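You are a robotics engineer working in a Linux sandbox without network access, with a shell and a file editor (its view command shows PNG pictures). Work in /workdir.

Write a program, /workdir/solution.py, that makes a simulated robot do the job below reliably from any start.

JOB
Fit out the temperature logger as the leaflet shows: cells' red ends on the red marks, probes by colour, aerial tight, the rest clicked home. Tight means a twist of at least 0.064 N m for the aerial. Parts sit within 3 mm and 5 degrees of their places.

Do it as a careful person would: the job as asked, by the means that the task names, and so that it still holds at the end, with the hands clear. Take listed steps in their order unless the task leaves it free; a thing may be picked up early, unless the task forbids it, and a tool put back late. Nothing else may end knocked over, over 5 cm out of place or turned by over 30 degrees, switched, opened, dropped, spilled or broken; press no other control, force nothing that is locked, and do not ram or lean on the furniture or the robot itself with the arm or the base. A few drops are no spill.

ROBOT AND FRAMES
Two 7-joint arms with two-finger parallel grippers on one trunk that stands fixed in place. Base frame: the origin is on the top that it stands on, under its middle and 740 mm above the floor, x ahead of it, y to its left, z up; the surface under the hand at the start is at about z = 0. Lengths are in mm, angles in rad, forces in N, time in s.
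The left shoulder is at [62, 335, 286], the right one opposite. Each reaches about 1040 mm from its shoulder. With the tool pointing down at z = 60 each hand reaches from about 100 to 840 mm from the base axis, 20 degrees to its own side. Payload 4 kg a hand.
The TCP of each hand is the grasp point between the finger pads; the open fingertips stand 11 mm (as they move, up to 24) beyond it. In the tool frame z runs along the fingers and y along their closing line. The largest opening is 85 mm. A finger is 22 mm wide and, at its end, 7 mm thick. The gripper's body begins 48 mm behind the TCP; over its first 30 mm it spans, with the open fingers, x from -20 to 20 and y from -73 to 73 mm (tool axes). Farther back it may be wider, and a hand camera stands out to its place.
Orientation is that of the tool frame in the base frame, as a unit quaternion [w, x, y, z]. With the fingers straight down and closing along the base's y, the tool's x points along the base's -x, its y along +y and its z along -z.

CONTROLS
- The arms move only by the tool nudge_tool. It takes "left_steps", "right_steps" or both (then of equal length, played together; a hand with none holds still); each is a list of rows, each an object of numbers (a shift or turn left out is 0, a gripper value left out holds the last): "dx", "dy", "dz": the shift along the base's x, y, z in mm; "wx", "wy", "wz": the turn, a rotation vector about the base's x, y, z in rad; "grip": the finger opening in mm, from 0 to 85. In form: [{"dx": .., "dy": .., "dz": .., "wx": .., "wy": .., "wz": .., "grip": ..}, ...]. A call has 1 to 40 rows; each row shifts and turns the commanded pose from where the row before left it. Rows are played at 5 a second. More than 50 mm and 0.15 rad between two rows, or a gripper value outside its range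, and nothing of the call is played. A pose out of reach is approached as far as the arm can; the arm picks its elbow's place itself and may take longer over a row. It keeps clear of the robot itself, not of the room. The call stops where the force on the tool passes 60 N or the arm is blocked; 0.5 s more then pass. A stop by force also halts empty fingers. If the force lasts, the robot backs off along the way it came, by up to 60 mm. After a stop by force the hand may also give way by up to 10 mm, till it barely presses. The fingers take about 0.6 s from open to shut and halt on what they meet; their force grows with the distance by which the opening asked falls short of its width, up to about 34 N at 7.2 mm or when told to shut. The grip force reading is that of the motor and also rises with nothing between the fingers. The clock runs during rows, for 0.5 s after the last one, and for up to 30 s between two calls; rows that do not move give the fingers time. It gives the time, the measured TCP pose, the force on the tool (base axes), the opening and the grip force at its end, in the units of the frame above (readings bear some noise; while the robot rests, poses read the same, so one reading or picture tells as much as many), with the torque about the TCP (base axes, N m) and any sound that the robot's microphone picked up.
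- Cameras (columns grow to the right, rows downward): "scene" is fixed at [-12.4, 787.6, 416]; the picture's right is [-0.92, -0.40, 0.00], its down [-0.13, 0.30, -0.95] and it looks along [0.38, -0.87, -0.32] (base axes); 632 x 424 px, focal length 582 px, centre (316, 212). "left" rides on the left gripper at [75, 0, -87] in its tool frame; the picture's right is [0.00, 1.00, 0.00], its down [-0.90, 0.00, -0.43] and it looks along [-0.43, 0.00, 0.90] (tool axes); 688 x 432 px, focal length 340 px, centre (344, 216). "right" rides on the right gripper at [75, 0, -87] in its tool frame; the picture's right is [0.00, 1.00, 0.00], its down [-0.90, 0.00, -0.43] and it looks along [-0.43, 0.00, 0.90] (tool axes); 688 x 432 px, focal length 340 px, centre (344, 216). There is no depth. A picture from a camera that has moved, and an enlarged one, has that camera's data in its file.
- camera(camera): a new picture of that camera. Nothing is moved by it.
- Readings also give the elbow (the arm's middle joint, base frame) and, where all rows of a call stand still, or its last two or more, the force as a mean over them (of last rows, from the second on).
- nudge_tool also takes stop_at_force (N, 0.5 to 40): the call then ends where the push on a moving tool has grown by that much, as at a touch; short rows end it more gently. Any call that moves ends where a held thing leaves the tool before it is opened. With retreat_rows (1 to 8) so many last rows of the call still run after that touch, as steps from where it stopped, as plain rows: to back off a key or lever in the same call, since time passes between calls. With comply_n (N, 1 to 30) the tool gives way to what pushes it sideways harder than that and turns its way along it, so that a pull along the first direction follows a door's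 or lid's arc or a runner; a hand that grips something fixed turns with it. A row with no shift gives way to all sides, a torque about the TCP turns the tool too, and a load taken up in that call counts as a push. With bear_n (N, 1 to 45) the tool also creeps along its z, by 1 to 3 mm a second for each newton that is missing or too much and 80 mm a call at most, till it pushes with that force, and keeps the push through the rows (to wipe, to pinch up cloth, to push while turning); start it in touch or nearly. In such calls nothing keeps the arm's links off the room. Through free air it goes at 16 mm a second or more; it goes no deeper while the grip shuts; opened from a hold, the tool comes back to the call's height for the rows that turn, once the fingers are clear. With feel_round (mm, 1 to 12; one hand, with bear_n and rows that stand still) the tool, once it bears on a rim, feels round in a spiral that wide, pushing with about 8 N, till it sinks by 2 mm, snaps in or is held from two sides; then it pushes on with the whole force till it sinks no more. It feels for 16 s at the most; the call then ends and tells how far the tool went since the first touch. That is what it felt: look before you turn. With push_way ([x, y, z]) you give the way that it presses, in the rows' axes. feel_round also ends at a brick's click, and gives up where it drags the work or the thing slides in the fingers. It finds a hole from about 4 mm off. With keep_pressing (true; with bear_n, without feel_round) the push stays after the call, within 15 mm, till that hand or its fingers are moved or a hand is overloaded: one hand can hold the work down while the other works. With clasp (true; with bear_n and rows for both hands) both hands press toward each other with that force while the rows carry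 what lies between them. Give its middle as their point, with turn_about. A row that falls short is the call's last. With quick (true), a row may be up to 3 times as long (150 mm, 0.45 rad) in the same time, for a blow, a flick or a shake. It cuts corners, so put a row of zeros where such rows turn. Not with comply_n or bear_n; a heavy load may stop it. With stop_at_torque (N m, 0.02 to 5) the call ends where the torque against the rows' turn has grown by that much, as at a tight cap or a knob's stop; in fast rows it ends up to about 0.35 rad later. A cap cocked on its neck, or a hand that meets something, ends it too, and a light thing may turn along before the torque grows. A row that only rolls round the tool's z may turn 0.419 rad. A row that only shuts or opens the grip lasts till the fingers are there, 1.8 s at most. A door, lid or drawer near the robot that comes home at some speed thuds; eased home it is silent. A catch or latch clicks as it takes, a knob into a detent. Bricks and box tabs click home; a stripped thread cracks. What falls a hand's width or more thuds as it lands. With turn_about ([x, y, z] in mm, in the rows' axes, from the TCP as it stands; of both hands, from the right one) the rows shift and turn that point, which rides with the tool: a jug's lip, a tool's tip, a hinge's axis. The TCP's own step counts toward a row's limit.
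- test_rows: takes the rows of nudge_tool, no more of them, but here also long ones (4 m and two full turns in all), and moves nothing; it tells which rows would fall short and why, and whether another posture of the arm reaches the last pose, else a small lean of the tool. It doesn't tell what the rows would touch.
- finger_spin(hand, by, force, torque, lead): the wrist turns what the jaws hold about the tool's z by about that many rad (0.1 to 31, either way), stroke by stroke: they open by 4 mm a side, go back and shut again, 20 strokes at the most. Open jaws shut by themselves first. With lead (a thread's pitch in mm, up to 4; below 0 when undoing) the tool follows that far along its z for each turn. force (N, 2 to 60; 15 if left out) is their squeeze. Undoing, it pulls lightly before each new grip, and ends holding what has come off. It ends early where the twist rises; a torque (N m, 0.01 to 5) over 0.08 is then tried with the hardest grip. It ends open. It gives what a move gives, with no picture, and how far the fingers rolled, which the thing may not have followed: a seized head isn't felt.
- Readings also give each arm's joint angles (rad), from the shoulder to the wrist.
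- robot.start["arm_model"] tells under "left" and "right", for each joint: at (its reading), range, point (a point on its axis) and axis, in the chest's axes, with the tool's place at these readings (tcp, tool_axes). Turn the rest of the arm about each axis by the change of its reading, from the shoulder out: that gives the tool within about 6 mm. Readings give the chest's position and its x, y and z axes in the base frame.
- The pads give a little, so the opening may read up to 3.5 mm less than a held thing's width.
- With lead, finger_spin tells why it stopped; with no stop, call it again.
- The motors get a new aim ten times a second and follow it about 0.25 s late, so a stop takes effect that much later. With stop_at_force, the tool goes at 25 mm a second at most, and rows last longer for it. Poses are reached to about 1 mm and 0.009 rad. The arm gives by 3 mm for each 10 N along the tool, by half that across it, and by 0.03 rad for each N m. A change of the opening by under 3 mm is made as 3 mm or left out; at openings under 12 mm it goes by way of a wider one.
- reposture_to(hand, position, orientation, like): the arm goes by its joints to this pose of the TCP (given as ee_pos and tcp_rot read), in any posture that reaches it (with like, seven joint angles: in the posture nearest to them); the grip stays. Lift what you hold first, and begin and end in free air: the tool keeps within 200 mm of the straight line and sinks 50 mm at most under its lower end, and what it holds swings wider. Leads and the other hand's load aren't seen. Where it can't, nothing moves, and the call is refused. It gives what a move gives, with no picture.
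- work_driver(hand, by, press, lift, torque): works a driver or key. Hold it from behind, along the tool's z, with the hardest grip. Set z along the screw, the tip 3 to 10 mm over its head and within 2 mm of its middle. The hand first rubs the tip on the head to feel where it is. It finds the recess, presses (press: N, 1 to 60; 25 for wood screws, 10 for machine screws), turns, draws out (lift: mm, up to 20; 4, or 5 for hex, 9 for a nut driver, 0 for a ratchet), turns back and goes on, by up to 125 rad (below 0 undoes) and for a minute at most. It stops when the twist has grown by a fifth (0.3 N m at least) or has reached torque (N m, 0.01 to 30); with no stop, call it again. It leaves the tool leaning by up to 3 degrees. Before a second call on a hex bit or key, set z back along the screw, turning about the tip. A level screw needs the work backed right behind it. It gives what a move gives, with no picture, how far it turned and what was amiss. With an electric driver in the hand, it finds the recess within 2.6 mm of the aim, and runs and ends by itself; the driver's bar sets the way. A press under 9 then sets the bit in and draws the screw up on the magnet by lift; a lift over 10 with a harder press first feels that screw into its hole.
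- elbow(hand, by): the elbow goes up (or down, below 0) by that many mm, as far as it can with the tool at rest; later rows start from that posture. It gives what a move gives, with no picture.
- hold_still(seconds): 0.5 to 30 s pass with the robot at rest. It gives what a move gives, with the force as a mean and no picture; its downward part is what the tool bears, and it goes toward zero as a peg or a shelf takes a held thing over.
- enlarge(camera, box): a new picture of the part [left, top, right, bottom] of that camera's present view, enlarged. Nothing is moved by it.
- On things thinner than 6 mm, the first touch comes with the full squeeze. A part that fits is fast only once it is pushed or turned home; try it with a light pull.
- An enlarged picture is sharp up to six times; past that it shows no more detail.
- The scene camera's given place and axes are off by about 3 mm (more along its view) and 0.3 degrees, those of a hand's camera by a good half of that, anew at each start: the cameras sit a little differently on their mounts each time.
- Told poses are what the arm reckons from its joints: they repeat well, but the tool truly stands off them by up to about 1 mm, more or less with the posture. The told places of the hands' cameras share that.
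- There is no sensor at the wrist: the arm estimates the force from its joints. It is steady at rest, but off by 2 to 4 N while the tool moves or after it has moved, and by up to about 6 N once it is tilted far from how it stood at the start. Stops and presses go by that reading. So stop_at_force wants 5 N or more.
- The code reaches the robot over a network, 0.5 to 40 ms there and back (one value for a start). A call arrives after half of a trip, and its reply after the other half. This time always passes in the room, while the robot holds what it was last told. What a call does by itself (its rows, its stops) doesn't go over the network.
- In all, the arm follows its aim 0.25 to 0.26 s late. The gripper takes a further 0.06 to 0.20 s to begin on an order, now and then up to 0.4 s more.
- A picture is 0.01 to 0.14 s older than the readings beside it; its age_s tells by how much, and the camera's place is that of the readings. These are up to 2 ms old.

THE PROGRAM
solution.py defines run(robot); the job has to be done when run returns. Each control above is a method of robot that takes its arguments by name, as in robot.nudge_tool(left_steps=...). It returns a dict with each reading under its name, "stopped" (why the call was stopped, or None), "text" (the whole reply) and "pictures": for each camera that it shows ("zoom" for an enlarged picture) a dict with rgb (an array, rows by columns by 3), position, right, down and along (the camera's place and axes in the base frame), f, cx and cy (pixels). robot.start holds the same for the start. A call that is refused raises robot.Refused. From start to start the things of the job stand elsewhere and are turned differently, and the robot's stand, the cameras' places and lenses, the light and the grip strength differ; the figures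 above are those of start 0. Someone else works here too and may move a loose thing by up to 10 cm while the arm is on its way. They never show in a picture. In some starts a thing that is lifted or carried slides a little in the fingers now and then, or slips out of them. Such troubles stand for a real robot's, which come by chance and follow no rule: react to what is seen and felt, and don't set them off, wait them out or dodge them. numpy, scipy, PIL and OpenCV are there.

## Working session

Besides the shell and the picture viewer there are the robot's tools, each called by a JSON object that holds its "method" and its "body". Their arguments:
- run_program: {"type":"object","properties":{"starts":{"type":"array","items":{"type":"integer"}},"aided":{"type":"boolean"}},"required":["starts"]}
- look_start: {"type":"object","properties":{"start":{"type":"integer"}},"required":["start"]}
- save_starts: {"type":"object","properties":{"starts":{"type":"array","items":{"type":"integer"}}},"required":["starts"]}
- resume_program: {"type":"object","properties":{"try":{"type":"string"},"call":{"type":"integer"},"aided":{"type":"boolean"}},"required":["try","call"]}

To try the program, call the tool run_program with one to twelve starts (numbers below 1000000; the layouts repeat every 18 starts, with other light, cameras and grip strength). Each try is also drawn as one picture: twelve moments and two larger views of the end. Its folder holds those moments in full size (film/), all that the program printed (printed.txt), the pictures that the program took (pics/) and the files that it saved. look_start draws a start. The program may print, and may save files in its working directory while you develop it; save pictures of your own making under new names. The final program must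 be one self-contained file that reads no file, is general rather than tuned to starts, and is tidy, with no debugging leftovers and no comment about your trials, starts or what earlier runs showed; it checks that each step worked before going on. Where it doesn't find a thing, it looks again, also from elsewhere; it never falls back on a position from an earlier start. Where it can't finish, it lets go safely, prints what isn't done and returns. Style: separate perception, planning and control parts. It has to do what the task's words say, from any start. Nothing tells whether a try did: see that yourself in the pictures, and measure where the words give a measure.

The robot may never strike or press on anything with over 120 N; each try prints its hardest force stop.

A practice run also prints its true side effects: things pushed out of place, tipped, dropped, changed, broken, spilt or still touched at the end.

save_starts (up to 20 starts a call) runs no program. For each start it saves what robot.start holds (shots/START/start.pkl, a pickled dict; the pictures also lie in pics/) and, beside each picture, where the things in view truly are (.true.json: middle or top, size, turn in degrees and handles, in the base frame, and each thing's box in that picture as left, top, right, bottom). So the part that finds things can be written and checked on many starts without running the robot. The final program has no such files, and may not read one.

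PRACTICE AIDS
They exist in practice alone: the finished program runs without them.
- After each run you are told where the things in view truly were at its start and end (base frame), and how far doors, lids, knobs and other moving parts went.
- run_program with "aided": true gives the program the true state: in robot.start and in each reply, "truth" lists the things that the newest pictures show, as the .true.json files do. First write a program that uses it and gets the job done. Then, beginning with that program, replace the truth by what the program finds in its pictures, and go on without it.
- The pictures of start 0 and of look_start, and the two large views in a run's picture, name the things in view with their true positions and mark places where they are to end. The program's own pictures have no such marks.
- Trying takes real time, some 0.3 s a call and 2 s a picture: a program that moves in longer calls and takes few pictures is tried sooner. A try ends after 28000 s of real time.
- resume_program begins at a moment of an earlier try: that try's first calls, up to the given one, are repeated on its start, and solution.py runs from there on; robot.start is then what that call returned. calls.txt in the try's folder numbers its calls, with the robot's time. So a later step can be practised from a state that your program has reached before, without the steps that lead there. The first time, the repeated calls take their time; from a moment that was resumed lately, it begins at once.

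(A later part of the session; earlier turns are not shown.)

```bash
cd /workdir && cat src/c_perception.py
```

```text
# =====================================================================================
# Perception
# =====================================================================================

HUES = {RED: (357, 9, 14), ORANGE: (19, 8, 13), YELLOW: (42, 10, 15), GREEN: (138, 22, 32),
        TEAL: (189, 12, 20), PURPLE: (276, 22, 34)}


def likeness(pixels):
    """How well pixels fit each colour, from 0 to 1. The fourth channel is the light round about."""
    red, green, blue, around = np.moveaxis(pixels, -1, 0)
    hue, saturation, value = cv2.split(cv2.cvtColor(pixels[..., :3].copy(), cv2.COLOR_RGB2HSV))
    vivid = ramp(saturation * value / (value + 15), 0.33, 0.52)
    warmth = (red - blue) / (red + blue + 20) - 0.125 * np.log((value + 1) / 130)
    greenness = (green - 0.7 * red - 0.3 * blue) / (value + 20)
    relative = (value + 10) / (around + 10)
    like = np.empty((12, *value.shape), np.float32)
    for colour, (middle, inner, outer) in HUES.items():
        like[colour] = vivid * ramp(np.abs((hue - middle + 180) % 360 - 180), outer, inner)
    dark = np.maximum(ramp(value, 45, 25), ramp(relative, 0.75, 0.5) * ramp(value, 115, 75))
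    like[DARK] = dark * (1 - like[RED:].max(0))
    like[WHITE] = like[PRINT] = ramp(relative, 0.85, 1.15) * (1 - vivid)
    like[SCREEN] = ramp(greenness, 0.02, 0.06) * (1 - vivid) * (1 - dark)
    like[BEIGE] = ramp(warmth, 0.03, 0.09) * (1 - vivid) * (1 - like[SCREEN]) * (1 - dark)
    like[PLAIN] = 0.7 - 0.4 * vivid
    return like


class Camera:
    """What has been learnt about one hand's camera: its colour cast and its error of mounting."""

    def __init__(self):
        self.cast = np.ones(3, np.float32)
        self.error = np.eye(4)

    def balance(self, views):
        """Takes the middle colour of the table top for grey."""
        pixels = np.concatenate([view.rgb[:270:4, 120:560:4].reshape(-1, 3) for view in views])
        pixels = pixels[(pixels.mean(1) > 60) & (pixels.max(1) < 235)].astype(np.float32)
        if len(pixels):
            self.cast = np.median(pixels / pixels.mean(1, keepdims=True), axis=0)


class View:
    """One picture of a hand's camera, with the place of the camera and of the fingers."""

    def __init__(self, picture, camera, tool, gap):
        self.rgb, self.camera, self.focal = picture["rgb"], camera, picture["f"]
        self.centre = np.array([picture["cx"], picture["cy"]]) - 0.5
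        self.told = frame(np.transpose([picture[k] for k in ("right", "down", "along")]),
                          picture["position"])
        self.fingers = Thing("fingers", fingers(round(gap)), tool)

    @property
    def pose(self):
        return self.told @ self.camera.error

    def project(self, points):
        pose = self.pose
        local = (points - pose[:3, 3]) @ pose[:3, :3]
        return self.centre + self.focal * local[..., :2] / np.maximum(local[..., 2:], 1)

    def contains(self, places, margin=0):
        return np.all((places > margin) & (places < np.array(self.rgb.shape[1::-1]) - 1 - margin), -1)

    def scale(self, points):
        """Pixels to the millimetre at the points."""
        return self.focal / np.maximum((points - self.pose[:3, 3]) @ self.pose[:3, 2], 1)

    def pixels(self):
        colours = cv2.GaussianBlur(self.rgb / self.camera.cast, (0, 0), 0.6)
        small = cv2.resize(colours.max(2), None, fx=1 / 8, fy=1 / 8, interpolation=cv2.INTER_AREA)
        around = cv2.GaussianBlur(small, (0, 0), 25 * self.focal / max(self.told[2, 3], 150) / 8)
        return np.dstack([colours, cv2.resize(around, self.rgb.shape[1::-1])])

    def colours(self):
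        half = cv2.resize(self.pixels, None, fx=0.5, fy=0.5, interpolation=cv2.INTER_AREA)
        like, grey = likeness(half), half[..., :3].mean(2)
        lines = ramp(cv2.morphologyEx(grey, cv2.MORPH_BLACKHAT, disc(2)) / (grey + 30), 0.06, 0.15)
        like[PRINT] = ramp(cv2.GaussianBlur(lines, (0, 0), 6), 0.01, 0.07)
        glare = ramp(half[..., :3].min(2), 190, 230)
        return np.maximum(2 * like - 1, 0.8 * glare - 1).astype(np.float16)

    def shadow(self, solids, pose):
        """The part of the half-size picture that the solids cover."""
        mask = np.zeros(self.colours.shape[1:], np.uint8)
        for solid in solids:
            points = carry(pose, solid.corners if solid.radius < 100 else solid.wires(40))
            points = points[self.scale(points) < self.focal / 15]
            if len(points) > 2:
                corners = (self.project(points) / 2).round().astype(np.int32)
                cv2.fillConvexPoly(mask, cv2.convexHull(corners), 1)
        return cv2.dilate(mask, disc(2)) > 0

    def evidence(self, palette, others):
        """For each colour, a half-size map from -1 to 1 that leaves out what others account for."""
        unseen = self.shadow(self.fingers.kind.solids, self.fingers.pose)
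        for thing in others:
            if thing.kind in (LEAFLET, STAND):
                unseen |= self.shadow(thing.kind.solids, thing.pose)
        maps = np.where(unseen, 0, self.colours[palette]).astype(np.float32)
        for colour, shown in zip(palette, maps):
            for thing in others:
                alike = [solid for solid in thing.kind.solids if colour in (solid.colour, PRINT)]
                if alike:
                    taken = self.shadow(alike, thing.pose)
                    shown[taken] = np.minimum(shown[taken], -0.2)
            if colour == DARK:
                np.minimum(shown, 0.5, out=shown)
        maps[:, [0, -1]] = maps[:, :, [0, -1]] = 0
        return maps


class Search:
    """A rough search for one kind of thing, by where its colours show in several views."""

    def __init__(self, kind, views, others):
        self.kind, self.views = kind, views
        self.palette, self.codes = np.unique(kind.flecks[3], return_inverse=True)
        self.maps = [view.evidence(self.palette, others) for view in views]
        self.random = np.random.default_rng(0)

    @staticmethod
    def _cells(view, maps, points):
        places = (view.project(points) / 2 + 0.25).astype(np.int32)
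        return np.clip(places[..., 1], 0, maps.shape[1] - 1), np.clip(places[..., 0], 0, maps.shape[2] - 1)

    def score(self, poses):
        """The area over which each pose agrees with the pictures, less that where it doesn't."""
        if len(poses) > 300:
            return np.concatenate([self.score(poses[i:i + 300]) for i in range(0, len(poses), 300)])
        points, normals, areas, _ = self.kind.flecks
        turned_back = poses[:, :3, :3].transpose(0, 2, 1)
        places = points @ turned_back + poses[:, None, :3, 3]
        total = np.zeros(len(poses))
        for view, maps in zip(self.views, self.maps):
            eyes = (turned_back @ (view.pose[:3, 3] - poses[:, :3, 3])[..., None])[..., 0]
            facing = np.maximum(unit(eyes - self.kind.centre) @ normals.T, 0)
            total += (facing * maps[(self.codes, *self._cells(view, maps, places))]) @ areas
        return total - np.abs(total) * ramp(self._lowest(poses), -3, -15)

    def _lowest(self, poses):
        return (poses[:, 2, :3] @ self.kind.corners.T).min(1) + poses[:, 2, 3]

    def peaks(self, key, low, high):
        """The places between two corners where the key colours stand out in most views."""
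        grain = max(np.median(np.ptp(solid.corners, axis=0)) / 3
                    for solid in self.kind.solids if solid.colour in key)
        step = max(grain / 2, (high - low)[:2].max() / 250)
        grid = np.stack(np.meshgrid(*(np.arange(a, b, d) for a, b, d in zip(
            low, high, (step, step, 9))), indexing="ij"), -1)
        shown = np.array([maps[np.isin(self.palette, key)].max(0)[self._cells(view, maps, grid)]
                          for view, maps in zip(self.views, self.maps)])
        votes = np.maximum(shown, 0).sum(0) ** 2 / (1 + np.abs(shown).sum(0))
        near, far = (gaussian_filter(votes, (size / step, size / step, 0.7), mode="nearest")
                     for size in (grain, 3 * grain))
        votes = near - 0.8 * far
        best = votes.max(2)
        rows, columns = np.nonzero((best >= cv2.dilate(best, disc(3))) & (best > 0.02 * best.max()))
        order = np.argsort(-best[rows, columns])[:12 if DARK in key else 5]
        return [grid[i, j, votes[i, j].argmax()] for i, j in zip(rows[order], columns[order])]

    def guesses(self, key, places):
        """Every way of lying that puts the key colours on one of the places."""
        points, normals, areas, colours = self.kind.flecks
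        poses = []
        for rest in self.kind.rests:
            weights = areas * np.isin(colours, key) * np.maximum(normals @ rest[2] + 0.5, 1e-6)
            anchor = weights @ points / weights.sum()
            spun = self.kind.is_round and abs(rest[2, 2]) > 0.9
            count = 1 if spun else 24 if self.kind.level is None else 72
            for yaw in np.arange(count) * math.tau / count:
                rotation = rot(Z * yaw) @ rest
                poses += [frame(rotation, place - rotation @ anchor) for place in places]
        return poses

    def climb(self, poses, widths, tries):
        """Improves poses by trying small random changes of them."""
        freedom = np.array([1, 1, 1, 1, 1, 1] if self.kind.level is None else [1, 1, 0, 0, 0, 1])
        sizes = freedom * np.repeat([1, 1 / self.kind.radius], 3) * max(1, self.kind.radius / 60)
        for width in widths:
            changes = self.random.normal(size=(len(poses), tries, 6)) * sizes * width
            changes[:, 0] = 0
            trials = changed(np.repeat(poses, tries, 0), changes.reshape(-1, 6), self.kind.centre)
            order = np.argsort(-self.score(trials).reshape(-1, tries))[:, :tries // 8, None]
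            poses = changed(poses, np.take_along_axis(changes, order, 1).mean(1), self.kind.centre)
        return poses

    def distinct(self, poses, count):
        """The best of the poses, no two of them alike."""
        poses, chosen = poses[np.argsort(-self.score(poses))], []
        while len(poses) and len(chosen) < count:
            chosen.append(poses[0])
            poses = poses[mismatch(self.kind, poses[0], poses) > 0.35 * self.kind.radius]
        return np.array(chosen)

    def best(self, guesses, count):
        poses = np.array(guesses)
        if self.kind.level is None:
            poses[:, 2, 3] -= np.minimum(self._lowest(poses), 0)
        else:
            poses[:, 2, 3] = self.kind.level
        for share, widths, tries in ((8, (6, 4), 24), (2, (4, 3, 2, 1.5, 1), 40)):
            poses = self.climb(self.distinct(poses, share * count), widths, tries)
        return self.distinct(poses, count)


def changed(poses, changes, pivot):
    """Each pose after its change: a shift, and a turn about a point of its own frame."""
    after = poses.copy()
    after[:, :3, :3] = Rotation.from_rotvec(changes[:, 3:]).as_matrix() @ poses[:, :3, :3]
    after[:, :3, 3] += changes[:, :3] + (poses - after)[:, :3, :3] @ pivot
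    return after


def mismatch(kind, pose, others):
    """About how far the points of a thing lie apart in two poses, its symmetry allowed for."""
    relative = inverse(pose) @ others
    cosine = relative[..., 2, 2] if kind.is_round else np.max(
        [np.trace(relative @ twin, axis1=-2, axis2=-1) / 2 - 1 for twin in kind.twins], axis=0)
    apart = relative[..., :3, :] @ np.append(kind.centre, 1) - kind.centre
    return np.linalg.norm(apart, axis=-1) + 0.7 * kind.radius * np.arccos(np.clip(cosine, -1, 1))


def first_met(things, eye, points):
    """The distance and colour of what lies first on the lines from the eye through the points."""
    directions = unit(points - eye)
    reach, colour = np.full(len(points), np.inf), np.full(len(points), NOTHING)
    for thing in things:
        hit, met = thing.kind.cast(carry(inverse(thing.pose), eye), directions @ thing.pose[:3, :3])
        colour = np.where(hit < reach, met, colour)
        reach = np.minimum(hit, reach)
    return reach, colour


class Outline:
    """The edges that a thing in a given pose should show in a view."""

    def __init__(self, kind, pose, view, others):
        eye = view.pose[:3, 3]
        spacing = max(min(kind.radius / 22, 3), 2 / view.scale(carry(pose, kind.centre)))
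        pieces = []
        for solid in kind.solids:
            points, edges = solid.outline(carry(inverse(pose), eye), spacing)
            points, centre = carry(pose, points), carry(pose, solid.centre)
            outward = unit(np.cross(edges @ pose[:3, :3].T, points - eye))
            outward *= np.sign(np.einsum("ij,ij->i", outward, points - centre))[:, None]
            pieces.append((points, outward, np.full(len(points), solid.colour)))
        points, outward, inside = (np.concatenate(column) for column in zip(*pieces))
        framed = view.contains(view.project(points), 4)
        points, outward, inside = points[framed], outward[framed], inside[framed]
        probes = np.concatenate([points - 0.3 * outward, points + 0.6 * outward])
        own, own_colour = (v.reshape(2, -1) for v in first_met([Thing("", kind, pose)], eye, probes))
        met, colour = (v.reshape(2, -1) for v in first_met([view.fingers, *others], eye, probes))
        reach = np.linalg.norm(points - eye, axis=1)
        outside = np.where(own[1] < met[1] + 2, own_colour[1],
                           np.where(colour[1] == inside, inside, NOTHING))
        keep = ((own_colour[0] == inside) & (own[0] > reach - 5) & (met.min(0) > reach - 4)
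                & (outside != inside))
        self.view, self.spacing = view, spacing
        self.points, self.outward = points[keep], outward[keep]
        self.inside, self.outside = inside[keep], outside[keep]

    def match(self, reach):
        """For each point the three best edges within the reach: how far outward, and how good."""
        if not len(self.points):
            return np.zeros((0, 3)), np.zeros((0, 3))
        view, index = self.view, np.arange(len(self.points))
        places = view.project(self.points)
        along = unit(view.project(self.points + np.cross(
            self.outward, unit(self.points - view.pose[:3, 3]))) - places)
        across = along[:, ::-1] * (1, -1)
        scale = np.einsum("ij,ij->i", view.project(self.points + self.outward) - places, across)
        across, scale = across * np.sign(scale)[:, None], np.maximum(np.abs(scale), 1e-3)
        half = math.ceil(reach * np.median(scale)) + 1
        steps = np.arange(-half - 3, half + 4)
        lines = (places[:, None] + steps[:, None] * across[:, None]).astype(np.float32)
        profile = sum(cv2.remap(view.pixels, lines + (side * along[:, None]).astype(np.float32), None,
                                cv2.INTER_LINEAR, borderMode=cv2.BORDER_REPLICATE)
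                      for side in (-1.5, 0, 1.5)) / 3
        slope = np.linalg.norm(profile[:, 4:-2, :3] - profile[:, 2:-4, :3], axis=2)
        contrast = slope / (profile[:, 3:-3, :3].mean(2) + 25)
        like = likeness(profile)
        inner = like[self.inside, index]
        outer = np.where((self.outside > PRINT)[:, None], like[self.outside, index],
                         np.where((self.inside == PLAIN)[:, None], 1, 1 - inner))
        quality = (contrast / (contrast + 0.15) * (0.1 + 0.9 * inner[:, :-6])
                   * (0.3 + 0.7 * outer[:, 6:]))
        padded = np.pad(slope, ((0, 0), (1, 1)), constant_values=1e6)
        quality *= (slope >= padded[:, :-2]) & (slope > padded[:, 2:])
        best, index = np.argsort(-quality, axis=1)[:, :3], index[:, None]
        before, at, after = (padded[index, best + k] for k in range(3))
        fine = np.clip((after - before) / np.maximum(4 * at - 2 * before - 2 * after, 1e-6), -0.5, 0.5)
        return (steps[3:-3][best] + fine) / scale[:, None], quality[index, best]


@dataclass
class Sighting:
    """A pose with its support: how well the edges in sight bear it out, and how long they are."""
    pose: np.ndarray
    support: float
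    length: float

    @property
    def merit(self):
        return (self.support - 0.2) * self.length


def judge(kind, pose, views, others):
    total = length = 0.0
    for view in views:
        outline = Outline(kind, pose, view, others)
        tolerance = 0.5 + 1 / view.scale(carry(pose, kind.centre))
        offsets, quality = outline.match(1.5 * tolerance)
        total += outline.spacing * (quality / (1 + (offsets / tolerance) ** 4)).max(1).sum()
        length += outline.spacing * len(offsets)
    return Sighting(pose, total / max(length, 2 * kind.radius), length)


def leeway(shifts, turns, axes=None):
    """The stiffness with which a fit is held to its first guess, from how far off that may be."""
    axes = np.kron(np.eye(2), np.eye(3) if axes is None else axes[:3, :3])
    return axes @ np.diag(np.concatenate([shifts, turns]) ** -2.0) @ axes.T


LOOSE = leeway((10, 10, 10), (0.3, 0.3, 0.3))
LEVEL = leeway((10, 10, 0.3), (0.001, 0.001, 0.1))
MOUNTING = leeway((1.5, 1.5, 2), (0.003, 0.003, 0.003))


def consensus(rows, offsets, quality, stiffness, reach):
    """The change of pose that brings most outline points onto edges, by a random search."""
    random, step = np.random.default_rng(0), np.zeros(6)
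    spread = np.linalg.inv(stiffness)
    every = np.s_[::1 + len(rows) // 250]
    for width in np.geomspace(reach / 4, reach / 10, 5):
        steps = random.multivariate_normal(step, spread, 200)
        misses = (steps @ rows[every].T)[..., None] - offsets[every]
        best = steps[np.argsort(-(quality[every] / (1 + (misses / width) ** 2)).max(2).sum(1))[:12]]
        step, spread = best.mean(0), 0.8 * np.cov(best.T) + 0.2 * spread
    return step


def refine(kind, guess, views, others, stiffness, reaches=(4, 2, 1), camera=None):
    """Fits a pose to the edges in the views. With a camera, its error of mounting is fitted too.

    Each view may also shift a little, since the arm knows its own place only so well.
    """
    pose, size = guess, 12 + 3 * len(views)
    for reach in reaches:
        pivot = carry(pose, kind.centre)
        columns = []
        for number, view in enumerate(views):
            outline = Outline(kind, pose, view, others)
            points, outward, axes = outline.points, outline.outward, view.pose[:3, :3]
            rows = np.zeros((len(points), size))
            rows[:, :3], rows[:, 3:6] = outward, np.cross(points - pivot, outward)
            if view.camera is camera:
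                rows[:, 6:9], rows[:, 9:12] = -outward @ axes, np.cross(outward, points - view.pose[:3, 3]) @ axes
            rows[:, 12 + 3 * number:15 + 3 * number] = outward
            columns.append((rows, *outline.match(reach), 0.2 + 0.4 / view.scale(points)[:, None]))
        rows, offsets, quality, noises = map(np.concatenate, zip(*columns))
        prior, drift, step = np.eye(size) / 0.3 ** 2, np.zeros(size), np.zeros(size)
        prior[:6, :6], prior[6:12, 6:12] = stiffness, MOUNTING
        drift[:6] = *(pivot - carry(guess, kind.centre)), *rotvec(pose @ inverse(guess))
        if camera:
            drift[6:12] = *camera.error[:3, 3], *rotvec(camera.error)
        elif reach > 2.5:
            near = leeway([reach / 2] * 3, [0.7 * reach / kind.radius] * 3)
            step[:6] = consensus(rows[:, :6], offsets, quality, stiffness + near, reach)
        for width in np.geomspace(reach if camera else min(reach, 1.2), reach / 8, 5):
            misses = ((rows @ step)[:, None] - offsets) / np.maximum(width, noises)
            trust = (quality / noises / (1 + misses ** 2)) ** 2
            step = np.linalg.solve(rows.T * trust.sum(1) @ rows + prior,
                                   rows.T @ (trust * offsets).sum(1) - prior @ drift)
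        pose = changed(pose[None], step[None, :6], kind.centre)[0]
        if camera:
            camera.error = camera.error @ frame(rot(step[9:12]), step[6:9])
    return pose


def lookalikes(kind, pose):
    """Poses that are easily taken for this one: turned about the main body, or shifted."""
    changes = [(0, 0, 0, *pose[:3, axis] * k * math.pi / 2)
               for axis in ((0, 1, 2) if kind.level is None else (2,)) for k in (1, 2, 3)]
    if kind is LEAFLET:
        changes = [(*pose[:3, 0] * slide, 0, 0, 0) for slide in (-140, -70, 70, 140)]
    elif kind.level is None:
        changes += [(0, 0, dz, 0, 0, 0) for dz in (-4, 4, 8)]
        changes.append((0, 0, 0, *rotvec(rot_between(pose[:3, :3] @ kind.underside(pose), -Z))))
    return changed(np.array([pose] * len(changes)), np.array(changes), kind.solids[0].centre)


def locate(kind, views, others, low, high, hints=()):
    """The sighting of a kind of thing that the views bear out best, or None."""
    def fitted(pose):
        stiffness = LOOSE if kind.level is None else LEVEL
        return judge(kind, refine(kind, pose, views, others, stiffness, reaches), views, others)

    def worth(sighting):
        return max(sighting.merit, 0) * max(search.score(sighting.pose[None])[0], 0) ** 0.25

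    search, reaches = Search(kind, views, others), (50, 15, 3, 1) if kind is LEAFLET else (max(7, kind.radius / 7), 3, 1)
    guesses = sum((search.guesses(key, search.peaks(key, low, high)) for key in kind.keys), list(hints))
    best = max(map(fitted, search.best(guesses, 5)), key=worth, default=None) if guesses else None
    for _ in range(3 if best else 0):
        poses = lookalikes(kind, best.pose)
        scores = search.score(poses) / max(search.score(best.pose[None])[0], 1)
        rivals = [poses[i] for i in np.argsort(-scores)[:13 if kind.level is None else 3] if scores[i] > 0.5]
        rival = max(map(fitted, rivals), key=worth, default=best)
        if worth(rival) < 1.01 * worth(best) + 1e-9:
            break
        best = rival
    return best


@functools.cache
def assembly(parts):
    """The case with some parts in their seats, as one kind of thing."""
    added = [Solid(solid.colour, carry(part.seat, solid.corners)) for part in parts for solid in part.kind.solids]
    return Kind(CASE.solids + added, CASE.keys, CASE.proof, level=CASE.level)


class Scene:
    """What is known about the things on the table."""

    LOW, HIGH = np.array([40.0, -620, 5]), np.array([660.0, 680, 85])

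    def __init__(self):
        self.stand = Thing("stand", STAND, np.eye(4))
        self.case, self.leaflet = Thing("case", CASE), Thing("leaflet", LEAFLET)
        self.boards = [Thing("probe board", PROBE_BOARD), Thing("battery board", BATTERY_BOARD)]
        self.parts = job_parts()
        self.phantoms = []

    def known(self, *without):
        things = [self.stand, self.case, self.leaflet, *self.boards, *self.parts]
        return [thing for thing in things if thing.pose is not None and thing not in without]

    def obstacles(self, *without):
        """The things that are known, and the wall, which stands a little way behind the leaflet."""
        return self.known(*without) + [Thing("wall", WALL, flat(self.leaflet.pose[0, 3] + 115, 0, 0))]

    def loose(self):
        """The boards and the parts that are not yet in the case; the dark ones, which are hardest, last."""
        parts = [part for part in self.parts if not part.fitted]
        return self.boards + sorted(parts, key=lambda part: DARK in part.kind.keys[0])

    def seat(self, part):
        return self.case.pose @ part.seat

    def misfit(self, part):
        """How far a part is from its seat: sideways, upward, and turned."""
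        seat = part.kind.nearest_twin(self.seat(part), part.pose)
        offset = part.middle - carry(seat, part.kind.centre)
        return math.hypot(*offset[:2]), offset[2], turn_between(seat, part.pose)

    def place(self, thing, pose):
        thing.pose = pose if thing.kind.level is not None else thing.kind.settled(pose)
        for part in self.parts if thing is self.case else ():
            if part.fitted:
                part.pose = self.seat(part)

    def lose(self, thing):
        """Forgets a thing's pose, and keeps where it was."""
        if thing.pose is not None:
            thing.last_place, thing.pose = thing.middle, None

    def find(self, thing, views, centre=None, spread=None, proof=1.0):
        """Searches the views for a thing, everywhere or round a place, and tells whether it is there."""
        low, high = self.LOW, self.HIGH
        if centre is not None:
            low, high = np.append(centre[:2] - spread, low[2]), np.append(centre[:2] + spread, high[2])
        kind, riders, hints = thing.kind, (), [] if thing.pose is None else [thing.pose]
        if thing is self.case:
            riders = tuple(part for part in self.parts if part.fitted)
            kind = assembly(riders)
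        elif thing is self.leaflet:
            hints = [flat(x, y, 0, math.radians(yaw)) for x in range(400, 760, 25)
                     for y in range(-400, 401, 50) for yaw in range(-130, -49, 8)]
        phantoms = [phantom for phantom in self.phantoms if phantom.kind is kind]
        sighting = locate(kind, views, self.known(thing, *riders) + phantoms, low, high, hints)
        found = sighting is not None and sighting.support > proof * kind.proof
        note("find", thing, sighting and sighting.pose, sighting and sighting.support, found, views)  # DEV
        if found:
            self.place(thing, sighting.pose)
        return found

    def track(self, thing, views, stiffness=None, proof=1.0):
        """Follows a thing that has moved a few millimetres at the most, and tells whether it is there."""
        kind, others = thing.kind, self.known(thing)
        if stiffness is None:
            stiffness = LOOSE if kind.level is None else LEVEL
        sighting = judge(kind, refine(kind, thing.pose, views, others, stiffness), views, others)
        found = sighting.support > proof * kind.proof
        note("track", thing, sighting.pose, sighting.support, found, views)  # DEV
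        if found:
            self.place(thing, sighting.pose)
        return found

    def showing(self, thing, views):
        """The views that show most of a thing, if it is where it is thought to be."""
        points = carry(thing.pose, thing.kind.cloud[::1 + len(thing.kind.cloud) // 60])
        shown = []
        for view in views:
            eye = view.pose[:3, 3]
            free = first_met([view.fingers, *self.known(thing)], eye, points)[0] > np.linalg.norm(points - eye, axis=1) - 3
            if (free & view.contains(view.project(points), 3)).mean() > 0.7:
                shown.append(view)
        return shown

    def review(self, views, *without):
        """Checks the loose things that the views show, and forgets those that are no longer there."""
        for thing in self.loose():
            if thing.pose is not None and thing not in without:
                shown = self.showing(thing, views)
                if len(shown) > 1 and not (self.track(thing, shown) or self.find(thing, shown, thing.middle, 60)):
                    self.lose(thing)

    def calibrate(self, camera, views):
        """Learns a camera's error of mounting from views of the case, and tells whether that worked."""
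        others = self.known(self.case)
        pose = refine(CASE, self.case.pose, views, others, LEVEL, (5, 3, 2, 1, 1), camera)
        support = judge(CASE, pose, views, others).support
        note("calibrate", self.case, pose, support, camera.error[:3, 3], views)  # DEV
        if support > CASE.proof:
            self.place(self.case, pose)
        else:
            camera.error = np.eye(4)
        return support > CASE.proof
```

```bash
cd /workdir && cat src/d_planning.py
```

```text
# =====================================================================================
# Planning
# =====================================================================================

class Kinematics:
    """A shoulder-elbow-wrist model of one arm, good enough to judge reach and joint limits."""

    SWIVELS = (0.0, -0.3, 0.3, -0.6, 0.6)

    def __init__(self, model, chest):
        points = np.array(model["point"]) + chest
        axes = np.array(model["axis"])
        tool = np.array(model["tool_axes"]).T
        shoulder, elbow, wrist = points[1], points[3], points[5]
        self.shoulder = np.array([points[0][0], points[0][1], shoulder[2]])
        self.upper = np.linalg.norm(elbow - shoulder)
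        self.fore = np.linalg.norm(wrist - elbow)
        self.hand = np.linalg.norm(np.array(model["tcp"]) + chest - wrist)
        self.limits = np.array(model["range"])
        self.signs = np.ones(7)
        for joint, link in ((0, Z), (2, elbow - shoulder), (4, wrist - elbow), (6, tool[:, 2])):
            self.signs[joint] = np.sign(axes[joint] @ link)
        self.flange = self._chain(np.array(model["at"]) * self.signs).T @ tool

    @staticmethod
    def _chain(angles):
        rotation = np.eye(3)
        for joint, angle in enumerate(angles):
            rotation = rotation @ rot((Y if joint % 2 else Z) * angle)
        return rotation

    def _solve(self, pose, swivel):
        """Joint angles with the elbow swung from its highest place; the wrist bends either way."""
        reach = pose[:3, 3] - self.hand * pose[:3, 2] - self.shoulder
        span = np.linalg.norm(reach)
        cosine = (span ** 2 - self.upper ** 2 - self.fore ** 2) / (2 * self.upper * self.fore)
        bend = math.acos(float(np.clip(cosine, -1, 1)))
        lift = math.atan2(self.fore * math.sin(bend), self.upper + self.fore * math.cos(bend))
        pitch = angle_between(Z, reach) - lift
        upper = rot(unit(reach) * swivel) @ self._chain([math.atan2(reach[1], reach[0]), pitch])
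        side = 1 if upper[0, 2] * reach[0] + upper[1, 2] * reach[1] >= 0 else -1
        first = zyz_angles(upper, side)
        wrist = (upper @ rot(Y * bend)).T @ pose[:3, :3] @ self.flange.T
        return [np.array([*first, bend, *zyz_angles(wrist, way)]) * self.signs for way in (1, -1)]

    def posture(self, pose):
        """The best joint angles for a tool pose, and their ease: room to the limits, 0 if none."""
        best, best_ease = None, -np.inf
        for swivel in self.SWIVELS:
            for angles in self._solve(pose, swivel):
                room = np.minimum(angles - self.limits[:, 0], self.limits[:, 1] - angles)
                room[3] = 4 * min(room[3], angles[3] - 0.5)
                room[4] -= 0.9
                ease = min(room[1:].min(), 0.6)
                ease = ease * (1 - abs(swivel)) if ease > 0 else ease
                ease -= 0.01 * abs(angles[4])
                if ease > best_ease:
                    best, best_ease = angles, ease
            if best_ease > 0.4:
                break
        return best, best_ease

    def twist(self, angles):
        """How far the wrist is wound up."""
        signed = np.asarray(angles) * self.signs
        return signed[4] + signed[6]

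    def twist_after(self, angles, path):
        twist = self.twist(angles)
        for pose in path:
            twist += wrap(self.twist(self._solve(pose, 0.0)[0]) - twist)
        return twist


def zyz_angles(rotation, way):
    middle = way * math.acos(float(np.clip(rotation[2, 2], -1, 1)))
    first = math.atan2(way * rotation[1, 2], way * rotation[0, 2]) if abs(middle) > 1e-3 else 0.0
    return first, middle, yaw_of(rot(-Y * middle) @ rot(-Z * first) @ rotation)


class Relief:
    """The height of everything on the table, by the square millimetre, grown by a few margins."""

    CORNER, SIZE, MARGINS = np.array([-120, -720]), np.array([960, 1480]), (1, 3, 6, 12)

    def __init__(self, things):
        tenths = np.zeros(self.SIZE, np.int16)
        for thing in things:
            for solid in thing.kind.solids:
                window, top = self._top_view(solid, thing.pose.tobytes())
                tenths[window] = np.maximum(tenths[window], top)
        self.grown = {margin: cv2.dilate(tenths, disc(margin)) for margin in self.MARGINS}

    @classmethod
    @functools.lru_cache(maxsize=100)
    def _top_view(cls, solid, pose_bytes):
        pose = np.frombuffer(pose_bytes).reshape(4, 4)
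        cells = cls._cells(carry(pose, solid.corners))
        window = tuple(slice(low, high + 1) for low, high in zip(cells.min(0), cells.max(0)))
        x, y = np.mgrid[window] + cls.CORNER[:, None, None]
        origins = carry(inverse(pose), np.stack([x, y, np.full_like(x, 1000)], -1))
        drop = np.array([solid.cast(line, -pose[2:3, :3]) for line in origins])
        return window, (10 * np.maximum(1000 - drop, 0)).round().astype(np.int16)

    @classmethod
    def _cells(cls, points):
        return np.clip((points[..., :2] - cls.CORNER + 0.5).astype(np.int32), 0, cls.SIZE - 1)

    def room(self, points, margin):
        """How far a cloud could sink before one of its points comes within the margin of something."""
        cells = self._cells(points)
        return (points[..., 2] - self.grown[margin][cells[..., 0], cells[..., 1]] / 10).min(-1)

    def hides(self, target, eye):
        return self.room(np.linspace(target, eye, 80)[3:], 3) < 0

    def tips_cost(self, tips):
        """Zero for fingers with room all round, infinite for those that would touch something."""
        room = self.room(tips, 1)
        return (np.where(room < 0.8, math.inf, 0.3 * ramp(room, 3, 0.8))
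                + 0.9 * (self.room(tips, 3) < 0.8) + 0.15 * (self.room(tips, 6) < 0.8))

    def hand_cost(self, tool, gaps):
        body = carry(tool, HAND_BODY.cloud)
        if self.room(body, 6) < 5:
            return math.inf
        tips = carry(tool, np.concatenate([fingers(round(gap)).cloud for gap in gaps]))
        return float(self.tips_cost(tips)) + 0.4 * (self.room(body, 12) < 10)

    def free_spots(self, count):
        """Places on the bare table, well within reach, with the most room round them."""
        room = cv2.distanceTransform((self.grown[1] == 0).astype(np.uint8), cv2.DIST_L2, 3)
        places = np.mgrid[200:461:20, -460:461:20].reshape(2, -1).T
        room = room[tuple(self._cells(places).T)]
        worth = np.minimum(room, 110) - 0.1 * np.linalg.norm(places - (340, 0), axis=1)
        spots = []
        for place, space in zip(places[np.argsort(-worth)], room[np.argsort(-worth)]):
            if len(spots) < count and all(np.linalg.norm(place - spot) > 110 for spot, _ in spots):
                spots.append((place, space))
        return spots


class Planner:
    """Finds tool poses and ways for one arm."""

    FAR_SIDE = 410

    def __init__(self, side, model, chest):
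        self.side, self.sign = side, 1 if side == "left" else -1
        self.kinematics = Kinematics(model, chest)
        self.eases = {}
        self.shunned = []

    def station(self, x, y):
        """A pose high over the arm's own half, with the camera facing the middle."""
        return frame(tool_rotation(-self.sign * math.pi / 2), (x, self.sign * y, 380))

    def reach_cost(self, tool):
        """Zero for a tool pose within easy reach, infinite for one that is out of it."""
        key = (tool[:3] * (20, 20, 20, 0.1)).round().astype(int).tobytes()
        if key not in self.eases:
            self.eases[key] = self.kinematics.posture(tool)[1]
        across = -(self.sign * carry(tool, HAND_BODY.corners)[:, 1]).min()
        if self.eases[key] < 0.08 or across > self.FAR_SIDE:
            return math.inf
        failures = sum(distance(tool, pose) < 90 and turn_between(tool, pose) < 0.5 for pose in self.shunned)
        return 6 * max(0, 0.35 - self.eases[key]) + 0.003 * max(0, -self.sign * tool[1, 3]) + 2 * failures

    def windings(self, angles, start, end):
        """The whole extra turns that bring the wrist to the end pose within its limits."""
        goal = self.kinematics.twist(self.kinematics.posture(end)[0])
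        twist = self.kinematics.twist_after(angles, tool_line(start, end, 0, 60, 0.4))
        return round((twist - goal) / math.tau)

    def way(self, relief, angles, start, end, cloud):
        """Tool poses from over the start to over the end that keep the cloud clear, or None."""
        line = [start] + tool_line(start, end, self.windings(angles, start, end), 30, 0.13)
        best, best_cost = None, math.inf
        for bow in (0, 70, 140):
            path = [shifted(pose, X * bow * math.sin(math.pi * share))
                    for pose, share in zip(line, np.linspace(0, 1, len(line)))]
            floor = max(pose[2, 3] + 15 - relief.room(carry(pose, cloud), 12) for pose in path)
            path = [shifted(pose, Z * max(0, floor - pose[2, 3])) for pose in path]
            ease = min(self.kinematics.posture(pose)[1] for pose in path[::-2])
            cost = floor + 0.3 * bow + 600 * max(0, 0.15 - ease)
            if ease > 0 and floor < 450 and cost < best_cost:
                best, best_cost = path, cost
            if ease > 0.15 and floor < 250:
                break
        return best

    def lookouts(self, relief, start, target, height, tried=()):
        """Three tool poses whose camera sees the target from different sides, or None."""
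        options = []
        for heading in np.arange(12) * math.tau / 12:
            rotation = tool_rotation(heading)
            for rise in (0, 50, 110, 180):
                eyes = [target + (height + rise) * (rot(Z * heading) @ (-back, aside, 1))
                        for back, aside in ((0.12, -0.38), (0.65, 0), (0.12, 0.38))]
                poses = [frame(rotation, eye - rotation @ CAMERA_PLACE) for eye in eyes]
                cost = sum(relief.hand_cost(shifted(pose, -10 * Z), (85,)) for pose in poses)
                cost += sum(map(self.reach_cost, poses)) if math.isfinite(cost) else 0
                if math.isfinite(cost):
                    cost += rise / 80 + 0.2 * turn_between(start, poses[0])
                    cost += sum(2 * relief.hides(target, eye) for eye in eyes)
                    cost += sum(3 * max(0, 1.6 - turn_between(old, poses[0])) for old in tried)
                    options.append((cost, min(poses, poses[::-1], key=lambda way: distance(start, way[0]))))
                    break
        return min(options, key=lambda option: option[0], default=(None, None))[1]


def grasps_across(kind, axis, width):
    """Tool poses in a part's frame that close on it along one axis, with the cost and bearing of each."""
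    first = X if axis[2] else Z
    span = np.arange(-round(kind.radius), round(kind.radius) + 1)
    plane = (span[:, None, None] * first + span[:, None] * np.cross(axis, first)).reshape(-1, 3)
    faces = plane[np.all([kind.holds(kind.centre + plane + side * axis * width / 2, 0.12)
                          for side in (-1, 1)], axis=0)]
    middle, tip = kind.centre + faces.mean(0), tip_reach(width)
    faces, body = faces - faces.mean(0), kind.cloud - middle
    deepest = np.where(np.abs(body @ axis) > 6, 36, 46 + tip)
    for bearing in range(32):
        along = rot(axis * bearing * math.tau / 32) @ first
        across = np.cross(axis, along)
        u, v = faces @ across, faces @ along
        for aside in (a for a in (0, -4, 4, -8, 8, -14, 14, -24, 24, -40, 40) if abs(a) < u.max() + 3):
            limit = (body @ along + deepest)[np.abs(body @ across - aside) < 22].min()
            depths = np.arange(min(limit, v.max() + 8), v.min() + 3, -1.4)[:, None]
            shares = ramp(depths - v, 1, 6.5) * ramp(np.abs(u - aside), 11, 8) + 1e-9
            weights = shares / shares.sum(1, keepdims=True)
            centres = weights @ faces
            spreads = np.sqrt(np.abs(weights @ (faces ** 2).sum(1) - (centres ** 2).sum(1)))
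            firmness = shares.max(1) * spreads
            costs = (3 / (1 + firmness) + 0.03 * np.linalg.norm(centres, axis=1)
                     + 0.06 * np.abs(centres @ across - aside))
            for depth, cost in zip(depths[firmness > 0.45, 0], costs[firmness > 0.45]):
                for side in (-1, 1) if cost < 2.3 else ():
                    yield (frame(np.transpose([side * across, side * axis, along]),
                                 middle + aside * across + (depth - tip) * along), cost, side * (bearing + 1))


@functools.cache
def grasps(kind):
    """All grasps of a kind of part as arrays: tool poses, costs, families and widths."""
    rows = [(tool, cost + 0.25 * number, 100 * number + bearing, width)
            for number, (axis, width) in enumerate(kind.handling.grips)
            for tool, cost, bearing in grasps_across(kind, axis, width)]
    return [np.array(column) for column in zip(*rows)]


def way_out(tool):
    """The most upward direction in which open fingers can leave a part."""
    return unit(Z - tool[2, 1] * tool[:3, 1])


@dataclass
class Hold:
    """A tool pose on a part, with the opening that the fingers have before and after."""
    tool: np.ndarray
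    gap: float
    cost: float


class Holds:
    """The room that each grasp has on a part in one pose: first roughly for all, then on demand."""

    PLAYS = ((12, 0.0), (7, 0.3))

    def __init__(self, relief, kind, pose, most_lean=1.15, most_roll=0.55, lean_cost=0.4):
        tools, _, _, self.widths = grasps(kind)
        self.relief, self.kind, self.pose = relief, kind, pose
        self.tools = (pose @ kind.twins)[:, None].astype(np.float32) @ tools.astype(np.float32)
        lean, roll = np.arccos(np.clip(-self.tools[..., 2, 2], -1, 1)), np.abs(self.tools[..., 2, 1])
        self.tilts = np.where((lean < most_lean) & (roll < math.sin(most_roll)),
                              lean_cost * lean * (lean + 0.5) + roll ** 2, math.inf)
        self.bounds, self.known = self.tilts.copy(), {}
        for width in set(self.widths):
            corners = fingers(round(width + self.PLAYS[-1][0])).corners
            corners = thinned(corners[corners[:, 2] > -30], 8).astype(np.float32)
            for tools, bounds in zip(self.tools, self.bounds):
                some = np.isfinite(bounds) & (self.widths == width)
                bounds[some] += relief.tips_cost(
                    corners @ tools[some, :3, :3].transpose(0, 2, 1) + tools[some, None, :3, 3])

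    @property
    def least(self):
        """No move to or from this pose can cost less."""
        return (grasps(self.kind)[1] + self.bounds).min()

    def options(self, number):
        """The holds that have room for one of the grasps."""
        if number not in self.known:
            holds = [self._hold(twin, number) for twin in np.flatnonzero(np.isfinite(self.bounds[:, number]))]
            self.known[number] = [hold for hold in holds if math.isfinite(hold.cost)]
        return self.known[number]

    def _hold(self, twin, number):
        tool, width = self.pose @ self.kind.twins[twin] @ grasps(self.kind)[0][number], self.widths[number]
        stops = [shifted(tool, way_out(tool) * back) for back in ((0, 10, 25) if abs(tool[2, 1]) > 0.06 else (0,))]
        cost, gap = min((extra + max(self.relief.hand_cost(stop, (width, width + play)) for stop in stops),
                         width + play) for play, extra in self.PLAYS)
        return Hold(tool, gap, cost + self.tilts[twin, number])


@dataclass
class Move:
    """One arm takes a part with one grasp, to its seat or to a place on the table."""
    side: str
    width: float
    pick: Hold
    put: Hold
    goal: np.ndarray
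    cost: float


def best_move(planners, source, goal, limit=math.inf):
    """The cheapest move between two poses of a part that costs less than the limit, or None."""
    _, costs, families, widths = grasps(source.kind)
    bounds = costs + source.bounds.min(0) + goal.bounds.min(0)
    best, tries = None, collections.Counter()
    for number in np.argsort(bounds):
        if bounds[number] >= limit - 0.05 or tries.total() > 120:
            break
        if tries[families[number]] >= 5:
            continue
        tries[families[number]] += 1
        for planner in planners if source.options(number) and goal.options(number) else ():
            picks, puts = (sorted(((hold.cost + planner.reach_cost(hold.tool), hold)
                                   for hold in holds.options(number)), key=lambda pair: pair[0])[:8]
                           for holds in (source, goal))
            for (pick_cost, pick), (put_cost, put) in itertools.product(picks, puts):
                cost = costs[number] + pick_cost + put_cost + 0.02 * np.abs(pick.tool - put.tool)[:3, :3].sum()
                if cost < limit:
                    best, limit = Move(planner.side, widths[number], pick, put, goal.pose, cost), cost
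    return best


def parking_poses(relief, kind):
    """For each way of lying, the poses in which a part can be laid down on the bare table."""
    for down in kind.handling.parks:
        rest = frame(rot_between(down, -Z))
        centre, lowest = carry(rest, kind.centre), carry(rest, kind.corners)[:, 2].min()
        yaws = [0] if kind.is_round and down[2] else np.arange(8) * math.tau / 8
        yield [flat(*spot, -lowest, yaw) @ shifted(rest, -centre * (1, 1, 0))
               for spot, room in relief.free_spots(5) if room > kind.radius + 12 for yaw in yaws]


def next_move(planners, relief, part, seat):
    """The move that takes a part to its seat, or first to where it can be held much better."""
    kind = part.kind
    source = Holds(relief, kind, part.pose)
    seated = Holds(relief, kind, seat, kind.handling.lean, 0.1, 1.2)
    direct = best_move(planners, source, seated)
    if direct and direct.cost < seated.least + 1.6:
        return direct
    best, best_cost, any_move = direct, direct.cost - 1.2 if direct else math.inf, None
    for poses in parking_poses(relief, kind):
        for pose in poses:
            parked = Holds(relief, kind, pose, most_roll=0.1)
            onward = best_move(planners, parked, seated, best_cost - 0.3)
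            move = (onward or not (any_move or best)) and best_move(planners, source, parked)
            any_move = any_move or move
            if onward and move and onward.cost + 0.3 * move.cost < best_cost:
                best, best_cost = move, onward.cost + 0.3 * move.cost
        if best:
            return best
    return any_move
```

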